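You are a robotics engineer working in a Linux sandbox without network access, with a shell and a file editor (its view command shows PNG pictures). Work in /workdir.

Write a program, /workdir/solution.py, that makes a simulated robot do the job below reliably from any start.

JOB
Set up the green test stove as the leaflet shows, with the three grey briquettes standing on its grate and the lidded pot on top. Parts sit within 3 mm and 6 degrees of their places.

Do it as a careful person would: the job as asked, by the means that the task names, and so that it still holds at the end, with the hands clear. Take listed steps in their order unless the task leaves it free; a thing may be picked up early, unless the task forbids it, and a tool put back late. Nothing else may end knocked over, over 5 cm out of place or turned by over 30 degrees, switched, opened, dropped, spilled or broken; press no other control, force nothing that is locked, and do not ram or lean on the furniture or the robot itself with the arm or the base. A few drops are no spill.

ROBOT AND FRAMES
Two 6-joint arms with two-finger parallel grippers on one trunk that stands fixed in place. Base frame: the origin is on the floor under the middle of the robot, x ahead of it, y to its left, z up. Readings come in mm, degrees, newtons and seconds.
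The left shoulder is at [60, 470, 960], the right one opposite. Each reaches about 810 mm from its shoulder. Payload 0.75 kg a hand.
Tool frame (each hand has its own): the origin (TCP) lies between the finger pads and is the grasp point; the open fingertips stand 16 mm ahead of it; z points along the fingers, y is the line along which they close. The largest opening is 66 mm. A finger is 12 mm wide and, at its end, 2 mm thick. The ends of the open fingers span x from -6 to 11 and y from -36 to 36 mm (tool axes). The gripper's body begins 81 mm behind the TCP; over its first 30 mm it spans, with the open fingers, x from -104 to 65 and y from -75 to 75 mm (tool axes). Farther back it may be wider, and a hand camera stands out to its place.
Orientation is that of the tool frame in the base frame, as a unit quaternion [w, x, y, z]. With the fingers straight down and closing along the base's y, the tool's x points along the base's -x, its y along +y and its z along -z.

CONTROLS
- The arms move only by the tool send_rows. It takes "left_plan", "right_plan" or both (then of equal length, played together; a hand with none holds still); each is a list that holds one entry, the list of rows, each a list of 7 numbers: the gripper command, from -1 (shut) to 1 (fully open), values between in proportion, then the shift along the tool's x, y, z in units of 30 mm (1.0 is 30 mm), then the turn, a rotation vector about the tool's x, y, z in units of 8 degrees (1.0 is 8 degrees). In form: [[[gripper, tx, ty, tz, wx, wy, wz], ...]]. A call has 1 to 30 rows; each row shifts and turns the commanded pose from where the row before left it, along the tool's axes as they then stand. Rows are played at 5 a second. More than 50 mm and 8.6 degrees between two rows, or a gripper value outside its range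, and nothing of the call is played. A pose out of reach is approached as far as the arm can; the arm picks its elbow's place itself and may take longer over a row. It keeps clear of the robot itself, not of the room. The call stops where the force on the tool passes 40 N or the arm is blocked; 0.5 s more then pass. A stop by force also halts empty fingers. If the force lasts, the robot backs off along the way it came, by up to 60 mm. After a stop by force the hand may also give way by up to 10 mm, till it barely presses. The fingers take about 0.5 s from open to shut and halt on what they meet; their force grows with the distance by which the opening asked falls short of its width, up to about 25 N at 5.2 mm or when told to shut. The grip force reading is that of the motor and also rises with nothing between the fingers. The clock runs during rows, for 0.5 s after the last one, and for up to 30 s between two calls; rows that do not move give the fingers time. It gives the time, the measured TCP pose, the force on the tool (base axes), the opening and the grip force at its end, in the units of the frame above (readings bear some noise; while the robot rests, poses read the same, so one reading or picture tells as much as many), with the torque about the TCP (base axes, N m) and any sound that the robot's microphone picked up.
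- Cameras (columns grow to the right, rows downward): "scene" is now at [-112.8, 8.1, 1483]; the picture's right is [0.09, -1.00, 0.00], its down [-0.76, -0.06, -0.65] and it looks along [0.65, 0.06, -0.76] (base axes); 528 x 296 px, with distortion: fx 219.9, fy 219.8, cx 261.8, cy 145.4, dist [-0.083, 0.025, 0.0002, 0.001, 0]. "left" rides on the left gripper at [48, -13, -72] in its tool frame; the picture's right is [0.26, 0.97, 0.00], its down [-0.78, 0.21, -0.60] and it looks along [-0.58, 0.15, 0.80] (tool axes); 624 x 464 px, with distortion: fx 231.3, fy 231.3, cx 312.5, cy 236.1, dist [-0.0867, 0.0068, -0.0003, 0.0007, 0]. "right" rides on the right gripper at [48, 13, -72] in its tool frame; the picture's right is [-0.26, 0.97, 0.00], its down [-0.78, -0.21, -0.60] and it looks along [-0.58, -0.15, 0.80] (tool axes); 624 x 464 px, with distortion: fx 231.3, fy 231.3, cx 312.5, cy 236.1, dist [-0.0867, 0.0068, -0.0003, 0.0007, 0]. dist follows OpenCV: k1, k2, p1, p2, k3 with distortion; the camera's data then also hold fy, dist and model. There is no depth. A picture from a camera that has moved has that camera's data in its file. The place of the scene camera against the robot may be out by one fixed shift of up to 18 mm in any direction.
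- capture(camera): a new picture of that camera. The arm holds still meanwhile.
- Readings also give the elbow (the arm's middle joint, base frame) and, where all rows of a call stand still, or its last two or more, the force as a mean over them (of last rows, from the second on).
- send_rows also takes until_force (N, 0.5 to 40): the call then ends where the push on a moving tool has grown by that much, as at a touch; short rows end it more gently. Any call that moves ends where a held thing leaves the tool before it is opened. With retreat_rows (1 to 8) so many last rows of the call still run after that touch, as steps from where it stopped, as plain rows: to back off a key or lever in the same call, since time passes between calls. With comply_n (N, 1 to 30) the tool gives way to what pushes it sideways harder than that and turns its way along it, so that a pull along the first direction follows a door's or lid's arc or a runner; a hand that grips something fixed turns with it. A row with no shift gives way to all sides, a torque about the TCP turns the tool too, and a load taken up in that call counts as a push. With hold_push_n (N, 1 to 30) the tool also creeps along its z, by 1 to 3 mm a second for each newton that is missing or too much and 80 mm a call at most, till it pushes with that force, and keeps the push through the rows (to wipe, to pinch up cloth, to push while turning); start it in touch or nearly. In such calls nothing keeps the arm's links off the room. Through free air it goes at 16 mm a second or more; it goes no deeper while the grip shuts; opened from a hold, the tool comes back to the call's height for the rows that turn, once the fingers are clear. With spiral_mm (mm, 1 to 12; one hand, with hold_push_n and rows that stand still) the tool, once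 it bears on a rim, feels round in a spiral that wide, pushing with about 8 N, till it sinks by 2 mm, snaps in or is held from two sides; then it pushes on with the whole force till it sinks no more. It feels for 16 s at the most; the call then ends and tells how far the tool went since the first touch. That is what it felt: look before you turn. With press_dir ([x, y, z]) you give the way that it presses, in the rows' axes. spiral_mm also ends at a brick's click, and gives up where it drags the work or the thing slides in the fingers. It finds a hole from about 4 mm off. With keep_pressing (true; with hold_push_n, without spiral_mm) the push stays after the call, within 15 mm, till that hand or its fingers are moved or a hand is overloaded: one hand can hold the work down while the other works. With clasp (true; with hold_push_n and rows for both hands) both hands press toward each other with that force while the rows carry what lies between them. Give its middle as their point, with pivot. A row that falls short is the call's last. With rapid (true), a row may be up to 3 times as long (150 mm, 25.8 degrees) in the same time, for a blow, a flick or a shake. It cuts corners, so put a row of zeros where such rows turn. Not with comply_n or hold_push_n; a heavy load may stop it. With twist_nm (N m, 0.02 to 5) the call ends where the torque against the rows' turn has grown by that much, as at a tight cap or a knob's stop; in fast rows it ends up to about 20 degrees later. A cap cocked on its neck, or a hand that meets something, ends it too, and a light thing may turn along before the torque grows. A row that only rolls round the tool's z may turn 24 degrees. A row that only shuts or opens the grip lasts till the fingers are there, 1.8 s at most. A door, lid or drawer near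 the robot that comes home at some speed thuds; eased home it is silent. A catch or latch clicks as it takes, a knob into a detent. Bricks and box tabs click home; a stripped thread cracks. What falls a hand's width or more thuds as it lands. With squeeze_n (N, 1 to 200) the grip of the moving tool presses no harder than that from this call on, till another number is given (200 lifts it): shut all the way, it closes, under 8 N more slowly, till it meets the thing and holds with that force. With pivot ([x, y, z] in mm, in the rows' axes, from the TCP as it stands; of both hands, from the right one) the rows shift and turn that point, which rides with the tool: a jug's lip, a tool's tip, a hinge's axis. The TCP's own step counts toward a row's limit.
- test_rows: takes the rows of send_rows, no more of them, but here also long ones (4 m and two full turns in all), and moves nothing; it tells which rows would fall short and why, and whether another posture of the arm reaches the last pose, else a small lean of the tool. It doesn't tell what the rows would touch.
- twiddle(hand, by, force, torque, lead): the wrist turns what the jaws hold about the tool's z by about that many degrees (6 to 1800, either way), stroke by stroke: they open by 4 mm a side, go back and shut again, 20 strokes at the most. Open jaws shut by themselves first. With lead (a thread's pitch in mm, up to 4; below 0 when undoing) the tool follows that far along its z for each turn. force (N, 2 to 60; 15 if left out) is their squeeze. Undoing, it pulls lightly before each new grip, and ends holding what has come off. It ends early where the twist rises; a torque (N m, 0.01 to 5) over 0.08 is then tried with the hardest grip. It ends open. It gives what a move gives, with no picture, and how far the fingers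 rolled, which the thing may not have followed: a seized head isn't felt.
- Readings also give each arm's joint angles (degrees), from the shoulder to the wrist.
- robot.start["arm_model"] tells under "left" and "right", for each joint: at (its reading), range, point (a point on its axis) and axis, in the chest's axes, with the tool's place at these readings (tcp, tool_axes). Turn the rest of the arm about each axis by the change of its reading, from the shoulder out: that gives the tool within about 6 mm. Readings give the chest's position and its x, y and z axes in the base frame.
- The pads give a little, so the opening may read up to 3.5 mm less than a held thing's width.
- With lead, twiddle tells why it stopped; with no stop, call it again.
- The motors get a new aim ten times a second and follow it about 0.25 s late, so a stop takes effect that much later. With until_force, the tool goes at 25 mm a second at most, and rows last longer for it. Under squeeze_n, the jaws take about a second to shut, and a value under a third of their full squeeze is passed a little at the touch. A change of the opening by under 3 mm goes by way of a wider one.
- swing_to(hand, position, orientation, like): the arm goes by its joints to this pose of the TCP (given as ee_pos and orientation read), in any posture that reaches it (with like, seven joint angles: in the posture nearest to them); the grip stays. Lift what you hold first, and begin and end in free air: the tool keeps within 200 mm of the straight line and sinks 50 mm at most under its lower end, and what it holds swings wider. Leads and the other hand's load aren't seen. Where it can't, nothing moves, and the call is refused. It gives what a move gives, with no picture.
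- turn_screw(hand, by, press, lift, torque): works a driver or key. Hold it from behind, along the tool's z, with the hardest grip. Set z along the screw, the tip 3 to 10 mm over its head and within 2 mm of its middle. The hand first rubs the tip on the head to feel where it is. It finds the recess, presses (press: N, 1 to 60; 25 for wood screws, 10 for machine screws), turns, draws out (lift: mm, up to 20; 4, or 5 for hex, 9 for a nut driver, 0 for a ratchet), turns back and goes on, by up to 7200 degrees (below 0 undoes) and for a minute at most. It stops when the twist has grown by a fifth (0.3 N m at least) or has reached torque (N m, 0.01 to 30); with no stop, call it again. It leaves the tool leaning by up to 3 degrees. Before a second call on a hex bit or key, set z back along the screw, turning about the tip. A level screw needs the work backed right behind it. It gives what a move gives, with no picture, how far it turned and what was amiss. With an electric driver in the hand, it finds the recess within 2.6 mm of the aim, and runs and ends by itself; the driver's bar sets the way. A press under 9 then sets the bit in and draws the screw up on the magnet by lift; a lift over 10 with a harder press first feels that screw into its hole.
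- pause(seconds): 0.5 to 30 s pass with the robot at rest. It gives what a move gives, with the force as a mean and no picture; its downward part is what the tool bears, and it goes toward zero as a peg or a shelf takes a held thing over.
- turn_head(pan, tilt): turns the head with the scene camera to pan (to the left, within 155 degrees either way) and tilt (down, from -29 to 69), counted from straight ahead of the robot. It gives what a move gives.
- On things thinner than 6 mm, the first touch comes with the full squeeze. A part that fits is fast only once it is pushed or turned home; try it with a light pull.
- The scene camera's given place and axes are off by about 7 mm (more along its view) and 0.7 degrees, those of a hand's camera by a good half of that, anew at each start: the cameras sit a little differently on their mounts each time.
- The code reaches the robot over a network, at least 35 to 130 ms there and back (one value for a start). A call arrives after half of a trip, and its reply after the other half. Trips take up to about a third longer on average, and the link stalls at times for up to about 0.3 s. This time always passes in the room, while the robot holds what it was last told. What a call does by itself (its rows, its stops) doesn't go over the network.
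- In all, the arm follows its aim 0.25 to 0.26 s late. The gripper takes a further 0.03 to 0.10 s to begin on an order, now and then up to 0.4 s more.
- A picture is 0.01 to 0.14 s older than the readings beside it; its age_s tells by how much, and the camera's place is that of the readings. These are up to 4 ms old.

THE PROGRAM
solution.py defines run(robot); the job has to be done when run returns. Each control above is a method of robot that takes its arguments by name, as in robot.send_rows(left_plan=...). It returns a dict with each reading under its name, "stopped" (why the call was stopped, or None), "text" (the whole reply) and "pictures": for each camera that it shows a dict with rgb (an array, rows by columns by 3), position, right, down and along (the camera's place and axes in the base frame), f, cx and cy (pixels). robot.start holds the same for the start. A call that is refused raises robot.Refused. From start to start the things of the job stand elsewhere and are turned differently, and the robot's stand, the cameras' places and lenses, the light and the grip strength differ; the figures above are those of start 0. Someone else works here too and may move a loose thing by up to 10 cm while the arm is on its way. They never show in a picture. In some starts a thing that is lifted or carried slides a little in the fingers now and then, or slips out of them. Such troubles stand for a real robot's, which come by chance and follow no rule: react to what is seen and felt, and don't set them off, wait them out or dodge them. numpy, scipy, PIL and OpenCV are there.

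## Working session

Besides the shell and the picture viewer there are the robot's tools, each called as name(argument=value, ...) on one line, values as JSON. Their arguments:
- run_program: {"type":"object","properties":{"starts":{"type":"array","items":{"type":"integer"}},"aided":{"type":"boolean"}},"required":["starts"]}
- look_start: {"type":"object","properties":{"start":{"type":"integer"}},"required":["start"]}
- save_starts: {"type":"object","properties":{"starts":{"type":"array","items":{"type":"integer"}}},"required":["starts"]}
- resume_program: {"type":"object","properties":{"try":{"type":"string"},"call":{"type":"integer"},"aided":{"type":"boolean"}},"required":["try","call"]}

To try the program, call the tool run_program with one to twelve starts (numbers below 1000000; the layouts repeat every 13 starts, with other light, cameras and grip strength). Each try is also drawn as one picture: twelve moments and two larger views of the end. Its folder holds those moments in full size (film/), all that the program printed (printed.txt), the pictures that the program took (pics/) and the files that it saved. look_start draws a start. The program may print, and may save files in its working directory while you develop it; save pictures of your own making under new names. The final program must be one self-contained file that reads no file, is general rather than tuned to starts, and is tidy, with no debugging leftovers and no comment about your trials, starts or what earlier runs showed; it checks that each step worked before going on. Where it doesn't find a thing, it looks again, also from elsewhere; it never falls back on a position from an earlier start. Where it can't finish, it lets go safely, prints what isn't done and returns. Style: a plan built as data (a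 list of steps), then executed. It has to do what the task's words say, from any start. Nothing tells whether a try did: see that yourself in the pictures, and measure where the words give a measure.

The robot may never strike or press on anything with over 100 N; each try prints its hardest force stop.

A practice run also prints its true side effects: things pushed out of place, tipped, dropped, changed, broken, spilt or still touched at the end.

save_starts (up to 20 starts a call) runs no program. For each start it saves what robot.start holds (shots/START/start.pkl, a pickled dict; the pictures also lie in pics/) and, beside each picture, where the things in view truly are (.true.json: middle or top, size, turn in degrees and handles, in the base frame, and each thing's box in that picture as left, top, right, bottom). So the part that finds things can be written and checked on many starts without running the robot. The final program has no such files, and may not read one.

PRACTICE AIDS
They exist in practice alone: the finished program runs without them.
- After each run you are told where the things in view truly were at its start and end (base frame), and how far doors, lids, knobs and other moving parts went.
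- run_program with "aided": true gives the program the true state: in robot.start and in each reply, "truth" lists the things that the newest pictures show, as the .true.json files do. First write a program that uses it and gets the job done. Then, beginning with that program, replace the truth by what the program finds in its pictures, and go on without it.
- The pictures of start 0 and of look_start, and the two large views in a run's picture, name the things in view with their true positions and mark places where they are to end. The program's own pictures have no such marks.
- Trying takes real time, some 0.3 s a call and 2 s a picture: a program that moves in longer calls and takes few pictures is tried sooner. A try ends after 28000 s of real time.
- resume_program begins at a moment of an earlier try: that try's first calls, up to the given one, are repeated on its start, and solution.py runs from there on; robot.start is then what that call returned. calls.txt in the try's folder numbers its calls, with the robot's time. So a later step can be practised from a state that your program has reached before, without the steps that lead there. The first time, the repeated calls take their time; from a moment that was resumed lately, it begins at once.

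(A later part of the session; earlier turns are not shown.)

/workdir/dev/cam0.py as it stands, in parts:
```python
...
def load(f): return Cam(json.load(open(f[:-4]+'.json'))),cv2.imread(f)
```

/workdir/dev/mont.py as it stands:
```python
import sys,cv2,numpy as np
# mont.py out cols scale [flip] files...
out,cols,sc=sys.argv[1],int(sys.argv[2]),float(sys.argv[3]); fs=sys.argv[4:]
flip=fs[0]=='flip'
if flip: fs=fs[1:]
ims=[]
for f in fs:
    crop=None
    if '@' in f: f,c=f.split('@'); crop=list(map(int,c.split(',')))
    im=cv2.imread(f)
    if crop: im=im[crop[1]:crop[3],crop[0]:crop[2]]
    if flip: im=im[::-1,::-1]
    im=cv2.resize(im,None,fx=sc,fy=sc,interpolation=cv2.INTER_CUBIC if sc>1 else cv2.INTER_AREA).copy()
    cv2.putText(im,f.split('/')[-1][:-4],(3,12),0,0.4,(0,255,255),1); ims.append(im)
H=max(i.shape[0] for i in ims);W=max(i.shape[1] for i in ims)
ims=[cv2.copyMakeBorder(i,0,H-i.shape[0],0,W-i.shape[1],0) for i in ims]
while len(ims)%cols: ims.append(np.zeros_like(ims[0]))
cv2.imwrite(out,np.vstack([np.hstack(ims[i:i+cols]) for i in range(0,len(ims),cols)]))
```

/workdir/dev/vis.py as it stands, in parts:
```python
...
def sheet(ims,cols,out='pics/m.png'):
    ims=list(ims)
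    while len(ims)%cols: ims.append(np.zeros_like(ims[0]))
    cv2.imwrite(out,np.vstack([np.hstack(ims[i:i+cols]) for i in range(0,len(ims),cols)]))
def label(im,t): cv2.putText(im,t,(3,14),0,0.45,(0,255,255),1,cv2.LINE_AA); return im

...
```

run_program(starts=[13,14,15,16,18,20,21,22,23,24,25], aided=true)

```text
start 13: the program ran to its end; ended at 88 s after 39 calls; force stops 0; side effects: none; picture: runs/013_start13/film.png
truly, at the start (base frame, mm): silver ash pan middle [356.0, -276.0, 764.0], turned -71.0 degrees; black grate middle [460.0, 277.0, 774.0], turned -84.0 degrees; grey test briquette middle [315.0, -77.0, 783.0], turned -48.0 degrees; grey test briquette middle [488.0, -237.0, 783.0], turned -95.0 degrees; grey test briquette middle [478.0, -309.0, 783.0], turned -4.0 degrees; clay fire ring middle [480.0, -114.0, 787.0], turned -103.0 degrees; black pot rest middle [350.0, 305.0, 770.0], turned -124.0 degrees; black pot rest middle [286.0, 317.0, 770.0], turned -10.0 degrees; black pot rest middle [313.0, 144.0, 770.0], turned 102.0 degrees; silver test pot middle [638.0, 344.0, 780.0], turned 84.0 degrees; silver pot lid middle [653.0, -114.0, 768.0], turned -86.0 degrees; green stove body middle [450.0, 100.0, 785.0], turned -45.0 degrees; pink serving spoon middle [647.0, 37.0, 757.0], turned 166.0 degrees
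truly, at the end (base frame, mm): silver ash pan middle [356.0, -276.0, 764.0], turned -71.0 degrees; black grate middle [460.0, 277.0, 774.0], turned -84.0 degrees; grey test briquette middle [315.0, -77.0, 783.0], turned -48.0 degrees; grey test briquette middle [488.0, -237.0, 783.0], turned -95.0 degrees; grey test briquette middle [478.0, -309.0, 783.0], turned -4.0 degrees; clay fire ring middle [480.0, -114.0, 787.0], turned -103.0 degrees; black pot rest middle [350.0, 305.0, 770.0], turned -124.0 degrees; black pot rest middle [286.0, 317.0, 770.0], turned -10.0 degrees; black pot rest middle [313.0, 144.0, 770.0], turned 102.0 degrees; silver test pot middle [638.0, 344.0, 780.0], turned 84.0 degrees; silver pot lid middle [653.0, -114.0, 768.0], turned -86.0 degrees; stove leaflet middle [424.0, 565.0, 883.0], turned -90.0 degrees

start 14: the program ran to its end; ended at 89 s after 40 calls; force stops 0; side effects: none; picture: runs/013_start14/film.png
truly, at the start (base frame, mm): silver ash pan middle [348.0, -209.0, 764.0], turned -10.0 degrees; black grate middle [461.0, 280.0, 774.0], turned -93.0 degrees; grey test briquette middle [468.0, -232.0, 783.0], turned -107.0 degrees; grey test briquette middle [322.0, -74.0, 783.0], turned 137.0 degrees; grey test briquette middle [480.0, -294.0, 783.0], turned -17.0 degrees; clay fire ring middle [476.0, -92.0, 787.0], turned -89.0 degrees; black pot rest middle [346.0, 279.0, 770.0], turned -142.0 degrees; black pot rest middle [286.0, 275.0, 770.0], turned -52.0 degrees; black pot rest middle [300.0, 163.0, 770.0], turned 26.0 degrees; silver test pot middle [622.0, 289.0, 780.0], turned 5.0 degrees; silver pot lid middle [627.0, -99.0, 768.0], turned -97.0 degrees; green stove body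 middle [450.0, 100.0, 785.0], turned -45.0 degrees; pink serving spoon middle [647.0, 37.0, 757.0], turned 166.0 degrees
truly, at the end (base frame, mm): silver ash pan middle [348.0, -209.0, 764.0], turned -10.0 degrees; black grate middle [461.0, 280.0, 774.0], turned -93.0 degrees; grey test briquette middle [468.0, -232.0, 783.0], turned -107.0 degrees; grey test briquette middle [322.0, -74.0, 783.0], turned 137.0 degrees; grey test briquette middle [480.0, -294.0, 783.0], turned -17.0 degrees; clay fire ring middle [476.0, -92.0, 787.0], turned -89.0 degrees; black pot rest middle [346.0, 279.0, 770.0], turned -142.0 degrees; black pot rest middle [286.0, 275.0, 770.0], turned -52.0 degrees; black pot rest middle [300.0, 163.0, 770.0], turned 26.0 degrees; silver test pot middle [622.0, 289.0, 780.0], turned 5.0 degrees; silver pot lid middle [627.0, -99.0, 768.0], turned -97.0 degrees; stove leaflet middle [424.0, 565.0, 883.0], turned -90.0 degrees

start 15: the program ran to its end; ended at 86 s after 40 calls; force stops 0; side effects: none; picture: runs/013_start15/film.png
truly, at the start (base frame, mm): silver ash pan middle [382.0, -223.0, 764.0], turned -91.0 degrees; black grate middle [469.0, 274.0, 774.0], turned -88.0 degrees; grey test briquette middle [433.0, -295.0, 783.0], turned 79.0 degrees; grey test briquette middle [323.0, -111.0, 783.0], turned -13.0 degrees; grey test briquette middle [494.0, -200.0, 783.0], turned -90.0 degrees; clay fire ring middle [432.0, -94.0, 787.0], turned -94.0 degrees; black pot rest middle [300.0, -13.0, 770.0], turned 59.0 degrees; black pot rest middle [333.0, 304.0, 770.0], turned 13.0 degrees; black pot rest middle [284.0, 375.0, 770.0], turned -139.0 degrees; silver test pot middle [630.0, 293.0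, 780.0], turned -78.0 degrees; silver pot lid middle [614.0, -126.0, 768.0], turned -137.0 degrees; green stove body middle [450.0, 100.0, 785.0], turned -45.0 degrees; pink serving spoon middle [647.0, 38.0, 757.0], turned 166.0 degrees
truly, at the end (base frame, mm): silver ash pan middle [382.0, -223.0, 764.0], turned -91.0 degrees; black grate middle [469.0, 274.0, 774.0], turned -88.0 degrees; grey test briquette middle [433.0, -295.0, 783.0], turned 79.0 degrees; grey test briquette middle [323.0, -111.0, 783.0], turned -13.0 degrees; grey test briquette middle [494.0, -200.0, 783.0], turned -90.0 degrees; clay fire ring middle [432.0, -94.0, 787.0], turned -94.0 degrees; black pot rest middle [300.0, -13.0, 770.0], turned 59.0 degrees; black pot rest middle [333.0, 304.0, 770.0], turned 13.0 degrees; black pot rest middle [284.0, 375.0, 770.0], turned -139.0 degrees; silver test pot middle [630.0, 293.0, 780.0], turned -78.0 degrees; silver pot lid middle [614.0, -126.0, 768.0], turned -137.0 degrees; stove leaflet middle [423.0, 565.0, 883.0], turned -90.0 degrees

start 16: the program crashed; ended at 0 s after 0 calls; force stops 0; side effects: none; picture: runs/013_start16/film.png
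truly, at the start (base frame, mm): silver ash pan middle [280.0, -233.0, 764.0], turned 8.0 degrees; black grate middle [387.0, 275.0, 774.0], turned -96.0 degrees; grey test briquette middle [363.0, -231.0, 783.0], turned 91.0 degrees; grey test briquette middle [441.0, -189.0, 783.0], turned -95.0 degrees; grey test briquette middle [465.0, -260.0, 783.0], turned 40.0 degrees; clay fire ring middle [420.0, -90.0, 787.0], turned -90.0 degrees; black pot rest middle [257.0, 37.0, 770.0], turned -177.0 degrees; black pot rest middle [280.0, 286.0, 770.0], turned -85.0 degrees; black pot rest middle [281.0, -61.0, 770.0], turned -1.0 degrees; silver test pot middle [566.0, 283.0, 780.0], turned 2.0 degrees; silver pot lid middle [600.0, -97.0, 768.0], turned 174.0 degrees; green stove body middle [400.0, 100.0, 785.0], turned -45.0 degrees; pink serving spoon middle [597.0, 37.0, 757.0], turned 166.0 degrees
truly, at the end (base frame, mm): silver ash pan middle [280.0, -233.0, 764.0], turned 8.0 degrees; black grate middle [387.0, 275.0, 774.0], turned -96.0 degrees; grey test briquette middle [363.0, -231.0, 783.0], turned 91.0 degrees; grey test briquette middle [441.0, -189.0, 783.0], turned -95.0 degrees; grey test briquette middle [465.0, -260.0, 783.0], turned 40.0 degrees; clay fire ring middle [420.0, -90.0, 787.0], turned -90.0 degrees; black pot rest middle [257.0, 37.0, 770.0], turned -177.0 degrees; black pot rest middle [280.0, 286.0, 770.0], turned -85.0 degrees; black pot rest middle [281.0, -61.0, 770.0], turned -1.0 degrees; silver test pot middle [566.0, 283.0, 780.0], turned 2.0 degrees; silver pot lid middle [600.0, -97.0, 768.0], turned 174.0 degrees; green stove body middle [400.0, 100.0, 785.0], turned -45.0 degrees; pink serving spoon middle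 [597.0, 37.0, 757.0], turned 166.0 degrees
Traceback (most recent call last):
  File "solution.py", line 632, in run
    T=a.tool(); a.follow(np.r_[a.line(shifted(T,(0,0,max(1,1110-T[2,3]))))]); a.follow(a.arc(a.solve(PARK[s])))
                ~~~~~~~~^^^^^^^^^^^^^^^^^^^^^^^^^^^^^^^^^^^^^^^^^^^^^^^^^^^^
  File "solution.py", line 580, in follow
    raise Trouble(f"the way leads out of the {self.side} arm's reach")
<run_path>.Trouble: the way leads out of the left arm's reach

start 18: the program ran to its end; ended at 85 s after 40 calls; force stops 0; side effects: none; picture: runs/013_start18/film.png
truly, at the start (base frame, mm): silver ash pan middle [359.0, -182.0, 764.0], turned -16.0 degrees; black grate middle [459.0, 281.0, 774.0], turned -94.0 degrees; grey test briquette middle [395.0, -52.0, 783.0], turned -147.0 degrees; grey test briquette middle [381.0, -308.0, 783.0], turned -38.0 degrees; grey test briquette middle [501.0, -243.0, 783.0], turned -130.0 degrees; clay fire ring middle [501.0, -96.0, 787.0], turned -89.0 degrees; black pot rest middle [366.0, 283.0, 770.0], turned 34.0 degrees; black pot rest middle [288.0, 269.0, 770.0], turned -139.0 degrees; black pot rest middle [305.0, 93.0, 770.0], turned -175.0 degrees; silver test pot middle [611.0, 291.0, 780.0], turned -93.0 degrees; silver pot lid middle [634.0, -250.0, 768.0], turned -87.0 degrees; green stove body middle [450.0, 100.0, 785.0], turned -45.0 degrees; pink serving spoon middle [647.0, 37.0, 757.0], turned 166.0 degrees
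truly, at the end (base frame, mm): silver ash pan middle [359.0, -182.0, 764.0], turned -16.0 degrees; black grate middle [459.0, 281.0, 774.0], turned -94.0 degrees; grey test briquette middle [395.0, -52.0, 783.0], turned -147.0 degrees; grey test briquette middle [381.0, -308.0, 783.0], turned -38.0 degrees; grey test briquette middle [501.0, -243.0, 783.0], turned -130.0 degrees; clay fire ring middle [501.0, -96.0, 787.0], turned -89.0 degrees; black pot rest middle [366.0, 283.0, 770.0], turned 34.0 degrees; black pot rest middle [288.0, 269.0, 770.0], turned -139.0 degrees; black pot rest middle [305.0, 93.0, 770.0], turned -175.0 degrees; silver test pot middle [611.0, 291.0, 780.0], turned -93.0 degrees; silver pot lid middle [634.0, -250.0, 768.0], turned -87.0 degrees; stove leaflet middle [424.0, 565.0, 883.0], turned -90.0 degrees

start 20: the program ran to its end; ended at 86 s after 40 calls; force stops 0; side effects: none; picture: runs/013_start20/film.png
truly, at the start (base frame, mm): silver ash pan middle [342.0, -214.0, 764.0], turned -8.0 degrees; black grate middle [481.0, 282.0, 774.0], turned -86.0 degrees; grey test briquette middle [430.0, -217.0, 783.0], turned 13.0 degrees; grey test briquette middle [362.0, -47.0, 783.0], turned 25.0 degrees; grey test briquette middle [510.0, -292.0, 783.0], turned 115.0 degrees; clay fire ring middle [470.0, -90.0, 787.0], turned -90.0 degrees; black pot rest middle [309.0, 291.0, 770.0], turned 1.0 degrees; black pot rest middle [382.0, 263.0, 770.0], turned 166.0 degrees; black pot rest middle [290.0, 188.0, 770.0], turned 79.0 degrees; silver test pot middle [686.0, 189.0, 780.0], turned -96.0 degrees; silver pot lid middle [632.0, -233.0, 768.0], turned -1.0 degrees; green stove body middle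 [450.0, 100.0, 785.0], turned -45.0 degrees; pink serving spoon middle [647.0, 37.0, 757.0], turned 166.0 degrees
truly, at the end (base frame, mm): silver ash pan middle [342.0, -214.0, 764.0], turned -8.0 degrees; black grate middle [481.0, 282.0, 774.0], turned -86.0 degrees; grey test briquette middle [430.0, -217.0, 783.0], turned 13.0 degrees; grey test briquette middle [362.0, -47.0, 783.0], turned 25.0 degrees; grey test briquette middle [510.0, -292.0, 783.0], turned 115.0 degrees; clay fire ring middle [470.0, -90.0, 787.0], turned -90.0 degrees; black pot rest middle [309.0, 291.0, 770.0], turned 1.0 degrees; black pot rest middle [382.0, 263.0, 770.0], turned 166.0 degrees; black pot rest middle [290.0, 188.0, 770.0], turned 79.0 degrees; silver test pot middle [686.0, 189.0, 780.0], turned -96.0 degrees; silver pot lid middle [632.0, -233.0, 768.0], turned -1.0 degrees; stove leaflet middle [424.0, 565.0, 883.0], turned -90.0 degrees

start 21: the program ran to its end; ended at 86 s after 39 calls; force stops 0; side effects: none; picture: runs/013_start21/film.png
truly, at the start (base frame, mm): silver ash pan middle [391.0, -185.0, 764.0], turned -68.0 degrees; black grate middle [551.0, 325.0, 774.0], turned -100.0 degrees; grey test briquette middle [343.0, -73.0, 783.0], turned -93.0 degrees; grey test briquette middle [413.0, -45.0, 783.0], turned 172.0 degrees; grey test briquette middle [521.0, -171.0, 783.0], turned 77.0 degrees; clay fire ring middle [516.0, -43.0, 787.0], turned -93.0 degrees; black pot rest middle [356.0, 50.0, 770.0], turned -16.0 degrees; black pot rest middle [344.0, 165.0, 770.0], turned 14.0 degrees; black pot rest middle [395.0, 287.0, 770.0], turned -165.0 degrees; silver test pot middle [738.0, 248.0, 780.0],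 turned 173.0 degrees; silver pot lid middle [660.0, -93.0, 768.0], turned -91.0 degrees; green stove body middle [500.0, 150.0, 785.0], turned -45.0 degrees; pink serving spoon middle [697.0, 87.0, 757.0], turned 166.0 degrees
truly, at the end (base frame, mm): silver ash pan middle [391.0, -185.0, 764.0], turned -68.0 degrees; black grate middle [551.0, 325.0, 774.0], turned -100.0 degrees; grey test briquette middle [343.0, -73.0, 783.0], turned -93.0 degrees; grey test briquette middle [413.0, -45.0, 783.0], turned 172.0 degrees; grey test briquette middle [521.0, -171.0, 783.0], turned 77.0 degrees; clay fire ring middle [516.0, -43.0, 787.0], turned -93.0 degrees; black pot rest middle [356.0, 50.0, 770.0], turned -16.0 degrees; black pot rest middle [344.0, 165.0, 770.0], turned 14.0 degrees; black pot rest middle [395.0, 287.0, 770.0], turned -165.0 degrees; silver test pot middle [738.0, 248.0, 780.0], turned 173.0 degrees; silver pot lid middle [660.0, -93.0, 768.0], turned -91.0 degrees; stove leaflet middle [487.0, 612.0, 883.0], turned -90.0 degrees

start 22: the program ran to its end; ended at 87 s after 40 calls; force stops 0; side effects: none; picture: runs/013_start22/film.png
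truly, at the start (base frame, mm): silver ash pan middle [312.0, -143.0, 764.0], turned -179.0 degrees; black grate middle [449.0, 283.0, 774.0], turned -86.0 degrees; grey test briquette middle [487.0, -225.0, 783.0], turned -12.0 degrees; grey test briquette middle [450.0, -288.0, 783.0], turned 61.0 degrees; grey test briquette middle [305.0, -272.0, 783.0], turned 70.0 degrees; clay fire ring middle [503.0, -116.0, 787.0], turned -97.0 degrees; black pot rest middle [308.0, 129.0, 770.0], turned -175.0 degrees; black pot rest middle [307.0, -35.0, 770.0], turned -12.0 degrees; black pot rest middle [316.0, 270.0, 770.0], turned -61.0 degrees; silver test pot middle [710.0, 174.0, 780.0], turned -7.0 degrees; silver pot lid middle [653.0, -165.0, 768.0], turned -87.0 degrees; green stove body middle [450.0, 100.0, 785.0], turned -45.0 degrees
truly, at the end (base frame, mm): silver ash pan middle [312.0, -143.0, 764.0], turned -179.0 degrees; black grate middle [449.0, 283.0, 774.0], turned -86.0 degrees; grey test briquette middle [487.0, -225.0, 783.0], turned -12.0 degrees; grey test briquette middle [450.0, -288.0, 783.0], turned 61.0 degrees; grey test briquette middle [305.0, -272.0, 783.0], turned 70.0 degrees; clay fire ring middle [503.0, -116.0, 787.0], turned -97.0 degrees; black pot rest middle [308.0, 129.0, 770.0], turned -175.0 degrees; black pot rest middle [307.0, -35.0, 770.0], turned -12.0 degrees; black pot rest middle [316.0, 270.0, 770.0], turned -61.0 degrees; silver test pot middle [710.0, 174.0, 780.0], turned -7.0 degrees; silver pot lid middle [653.0, -165.0, 768.0], turned -87.0 degrees; stove leaflet middle [424.0, 565.0, 883.0], turned -90.0 degrees

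start 23: the program ran to its end; ended at 90 s after 40 calls; force stops 0; side effects: none; picture: runs/013_start23/film.png
truly, at the start (base frame, mm): silver ash pan middle [349.0, -223.0, 764.0], turned -177.0 degrees; black grate middle [456.0, 271.0, 774.0], turned -84.0 degrees; grey test briquette middle [456.0, -257.0, 783.0], turned 153.0 degrees; grey test briquette middle [526.0, -309.0, 783.0], turned -148.0 degrees; grey test briquette middle [365.0, -86.0, 783.0], turned -60.0 degrees; clay fire ring middle [477.0, -131.0, 787.0], turned -93.0 degrees; black pot rest middle [306.0, 293.0, 770.0], turned 19.0 degrees; black pot rest middle [300.0, 187.0, 770.0], turned -100.0 degrees; black pot rest middle [352.0, 287.0, 770.0], turned 94.0 degrees; silver test pot middle [697.0, 191.0, 780.0], turned -86.0 degrees; silver pot lid middle [647.0, -158.0, 768.0], turned -85.0 degrees; green stove body middle [450.0, 100.0, 785.0], turned -45.0 degrees; pink serving spoon middle [647.0, 37.0, 757.0], turned 166.0 degrees
truly, at the end (base frame, mm): silver ash pan middle [349.0, -223.0, 764.0], turned -177.0 degrees; black grate middle [456.0, 271.0, 774.0], turned -84.0 degrees; grey test briquette middle [456.0, -257.0, 783.0], turned 153.0 degrees; grey test briquette middle [526.0, -309.0, 783.0], turned -148.0 degrees; grey test briquette middle [365.0, -86.0, 783.0], turned -60.0 degrees; clay fire ring middle [477.0, -131.0, 787.0], turned -93.0 degrees; black pot rest middle [306.0, 293.0, 770.0], turned 19.0 degrees; black pot rest middle [300.0, 187.0, 770.0], turned -100.0 degrees; black pot rest middle [352.0, 287.0, 770.0], turned 94.0 degrees; silver test pot middle [697.0, 191.0, 780.0], turned -86.0 degrees; silver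 pot lid middle [647.0, -158.0, 768.0], turned -85.0 degrees; stove leaflet middle [437.0, 560.0, 883.0], turned -88.0 degrees

start 24: the program crashed; ended at 0 s after 0 calls; force stops 0; side effects: none; picture: runs/013_start24/film.png
truly, at the start (base frame, mm): silver ash pan middle [302.0, -267.0, 764.0], turned 4.0 degrees; black grate middle [391.0, 222.0, 774.0], turned -90.0 degrees; grey test briquette middle [458.0, -261.0, 783.0], turned 104.0 degrees; grey test briquette middle [470.0, -340.0, 783.0], turned -137.0 degrees; grey test briquette middle [387.0, -332.0, 783.0], turned 173.0 degrees; clay fire ring middle [423.0, -150.0, 787.0], turned -90.0 degrees; black pot rest middle [287.0, 217.0, 770.0], turned 18.0 degrees; black pot rest middle [258.0, 142.0, 770.0], turned -92.0 degrees; black pot rest middle [246.0, 76.0, 770.0], turned -82.0 degrees; silver test pot middle [660.0, 148.0, 780.0], turned -6.0 degrees; silver pot lid middle [595.0, -147.0, 768.0], turned -99.0 degrees; green stove body middle [400.0, 50.0, 785.0], turned -45.0 degrees; pink serving spoon middle [597.0, -13.0, 757.0], turned 166.0 degrees; charcoal briquette middle [752.0, -556.0, 872.0], turned 85.0 degrees; charcoal briquette middle [794.0, -545.0, 872.0], turned 85.0 degrees; charcoal briquette middle [816.0, -525.0, 901.0], turned 85.0 degrees
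truly, at the end (base frame, mm): silver ash pan middle [302.0, -267.0, 764.0], turned 4.0 degrees; black grate middle [391.0, 222.0, 774.0], turned -90.0 degrees; grey test briquette middle [458.0, -261.0, 783.0], turned 104.0 degrees; grey test briquette middle [470.0, -340.0, 783.0], turned -137.0 degrees; grey test briquette middle [387.0, -332.0, 783.0], turned 173.0 degrees; clay fire ring middle [423.0, -150.0, 787.0], turned -90.0 degrees; black pot rest middle [287.0, 217.0, 770.0], turned 18.0 degrees; black pot rest middle [258.0, 142.0, 770.0], turned -92.0 degrees; black pot rest middle [246.0, 76.0, 770.0], turned -82.0 degrees; silver test pot middle [660.0, 148.0, 780.0], turned -6.0 degrees; silver pot lid middle [595.0, -147.0, 768.0], turned -99.0 degrees; green stove body middle [400.0, 50.0, 785.0], turned -45.0 degrees; pink serving spoon middle [597.0, -13.0, 757.0], turned 166.0 degrees; charcoal briquette middle [752.0, -556.0, 872.0], turned 85.0 degrees; charcoal briquette middle [794.0, -545.0, 872.0], turned 85.0 degrees; charcoal briquette middle [816.0, -525.0, 901.0], turned 85.0 degrees
Traceback (most recent call last):
  File "solution.py", line 632, in run
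    T=a.tool(); a.follow(np.r_[a.line(shifted(T,(0,0,max(1,1110-T[2,3]))))]); a.follow(a.arc(a.solve(PARK[s])))
                ~~~~~~~~^^^^^^^^^^^^^^^^^^^^^^^^^^^^^^^^^^^^^^^^^^^^^^^^^^^^
  File "solution.py", line 580, in follow
    raise Trouble(f"the way leads out of the {self.side} arm's reach")
<run_path>.Trouble: the way leads out of the left arm's reach

start 25: the program ran to its end; ended at 86 s after 39 calls; force stops 0; side effects: none; picture: runs/013_start25/film.png
truly, at the start (base frame, mm): silver ash pan middle [381.0, -100.0, 764.0], turned -176.0 degrees; black grate middle [531.0, 277.0, 774.0], turned -78.0 degrees; grey test briquette middle [398.0, -263.0, 783.0], turned -115.0 degrees; grey test briquette middle [499.0, -230.0, 783.0], turned -28.0 degrees; grey test briquette middle [473.0, -290.0, 783.0], turned 15.0 degrees; clay fire ring middle [520.0, -90.0, 787.0], turned -90.0 degrees; black pot rest middle [397.0, 272.0, 770.0], turned 58.0 degrees; black pot rest middle [357.0, 196.0, 770.0], turned 8.0 degrees; black pot rest middle [337.0, 243.0, 770.0], turned -16.0 degrees; silver test pot middle [690.0, 201.0, 780.0], turned -87.0 degrees; silver pot lid middle [665.0, -182.0, 768.0], turned -87.0 degrees; green stove body middle [500.0, 100.0, 785.0], turned -45.0 degrees
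truly, at the end (base frame, mm): silver ash pan middle [381.0, -100.0, 764.0], turned -176.0 degrees; black grate middle [531.0, 277.0, 774.0], turned -78.0 degrees; grey test briquette middle [398.0, -263.0, 783.0], turned -115.0 degrees; grey test briquette middle [499.0, -230.0, 783.0], turned -28.0 degrees; grey test briquette middle [473.0, -290.0, 783.0], turned 15.0 degrees; clay fire ring middle [520.0, -90.0, 787.0], turned -90.0 degrees; black pot rest middle [397.0, 272.0, 770.0], turned 58.0 degrees; black pot rest middle [357.0, 196.0, 770.0], turned 8.0 degrees; black pot rest middle [337.0, 243.0, 770.0], turned -16.0 degrees; silver test pot middle [690.0, 201.0, 780.0], turned -87.0 degrees; silver pot lid middle [665.0, -182.0, 768.0], turned -87.0 degrees; stove leaflet middle [474.0, 565.0, 883.0], turned -90.0 degrees
```

```bash
cd /workdir; python3 - <<'E'
exec(open('dev/vis.py').read())
E=[];ims=[]
for f in sorted(glob.glob('runs/013*/log.pkl')):
    LOG,st,sc,ERR=pickle.load(open(f,'rb')); E+=ERR
    ims.append(label(cv2.resize(sc['pictures']['scene']['rgb'][60:210,30:400,::-1],None,fx=1.25,fy=1.25,interpolation=cv2.INTER_CUBIC),f[5:16]))
E=np.array(E); print(np.sqrt((E[:,:,:2]**2).mean((0,2))),E[:,:,2].mean(0),E[:,:,2].std(0)); sheet(ims,3)
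E
```

```text
[1.09 1.   0.7  0.63 0.79] [ 1.06  1.19  0.55  0.32 -1.04] [2.01 1.42 1.21 1.15 1.22]
```

View /workdir/pics/m.png

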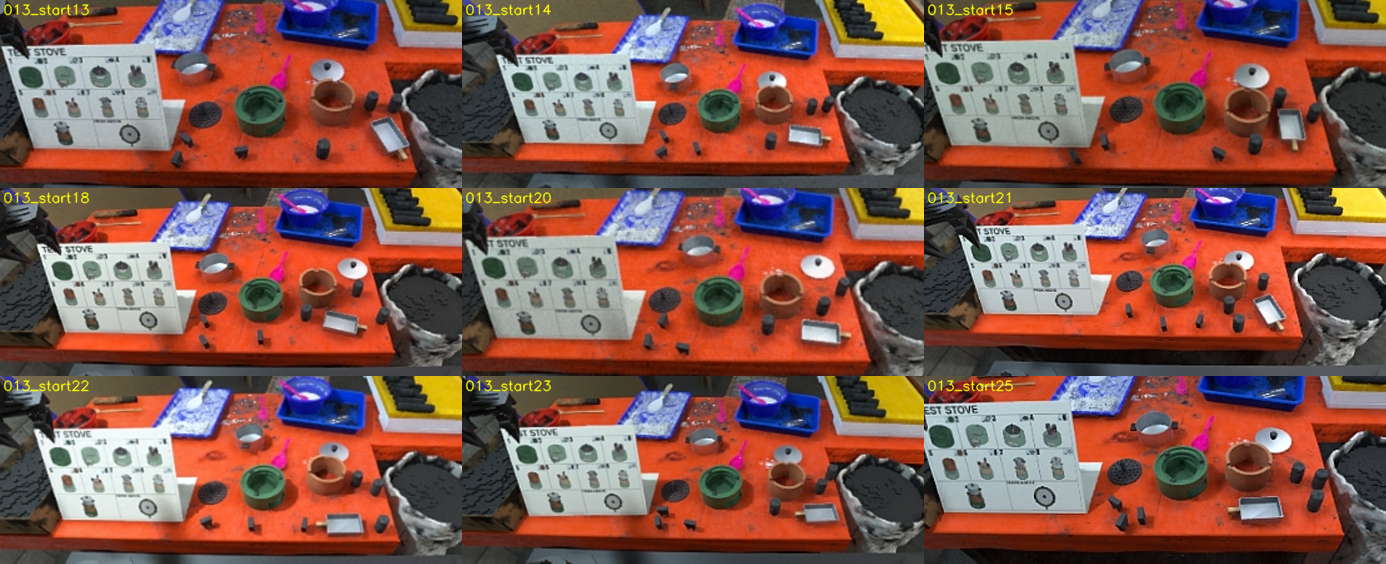

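```bash
cd /workdir
ls runs/013_start15/pics | tr '\n' ' '; python3 dev/mont.py pics/m.png 3 0.75 flip runs/013_start15/pics/$(ls runs/013_start15/pics | grep left.png | sed -n 2p) runs/013_start25/pics/$(ls runs/013_start25/pics | grep left.png | sed -n 2p) runs/011_start6/pics/$(ls runs/011_start6/pics | grep left.png | sed -n 2p); python3 - <<'E'
import pickle
L,st,sc,E=pickle.load(open('runs/013_start15/log.pkl','rb')); print([t for t in sc['truth'] if 'leaf' in t['name']])
E
```

```text
000_left.json 000_left.png 000_right.json 000_right.png 000_scene.json 000_scene.png 011_scene.json 011_scene.png 014_left.json 014_left.png 021_left.json 021_left.png 035_right.json 035_right.png 042_right.json 042_right.png [{'name': 'stove leaflet', 'centre': [423.0, 565.0, 883.0], 'size': [420.0, 193.0, 265.0], 'yaw': -90.0, 'tilt': 0, 'foot_top_z': [750.0, 1015.0]}]
```

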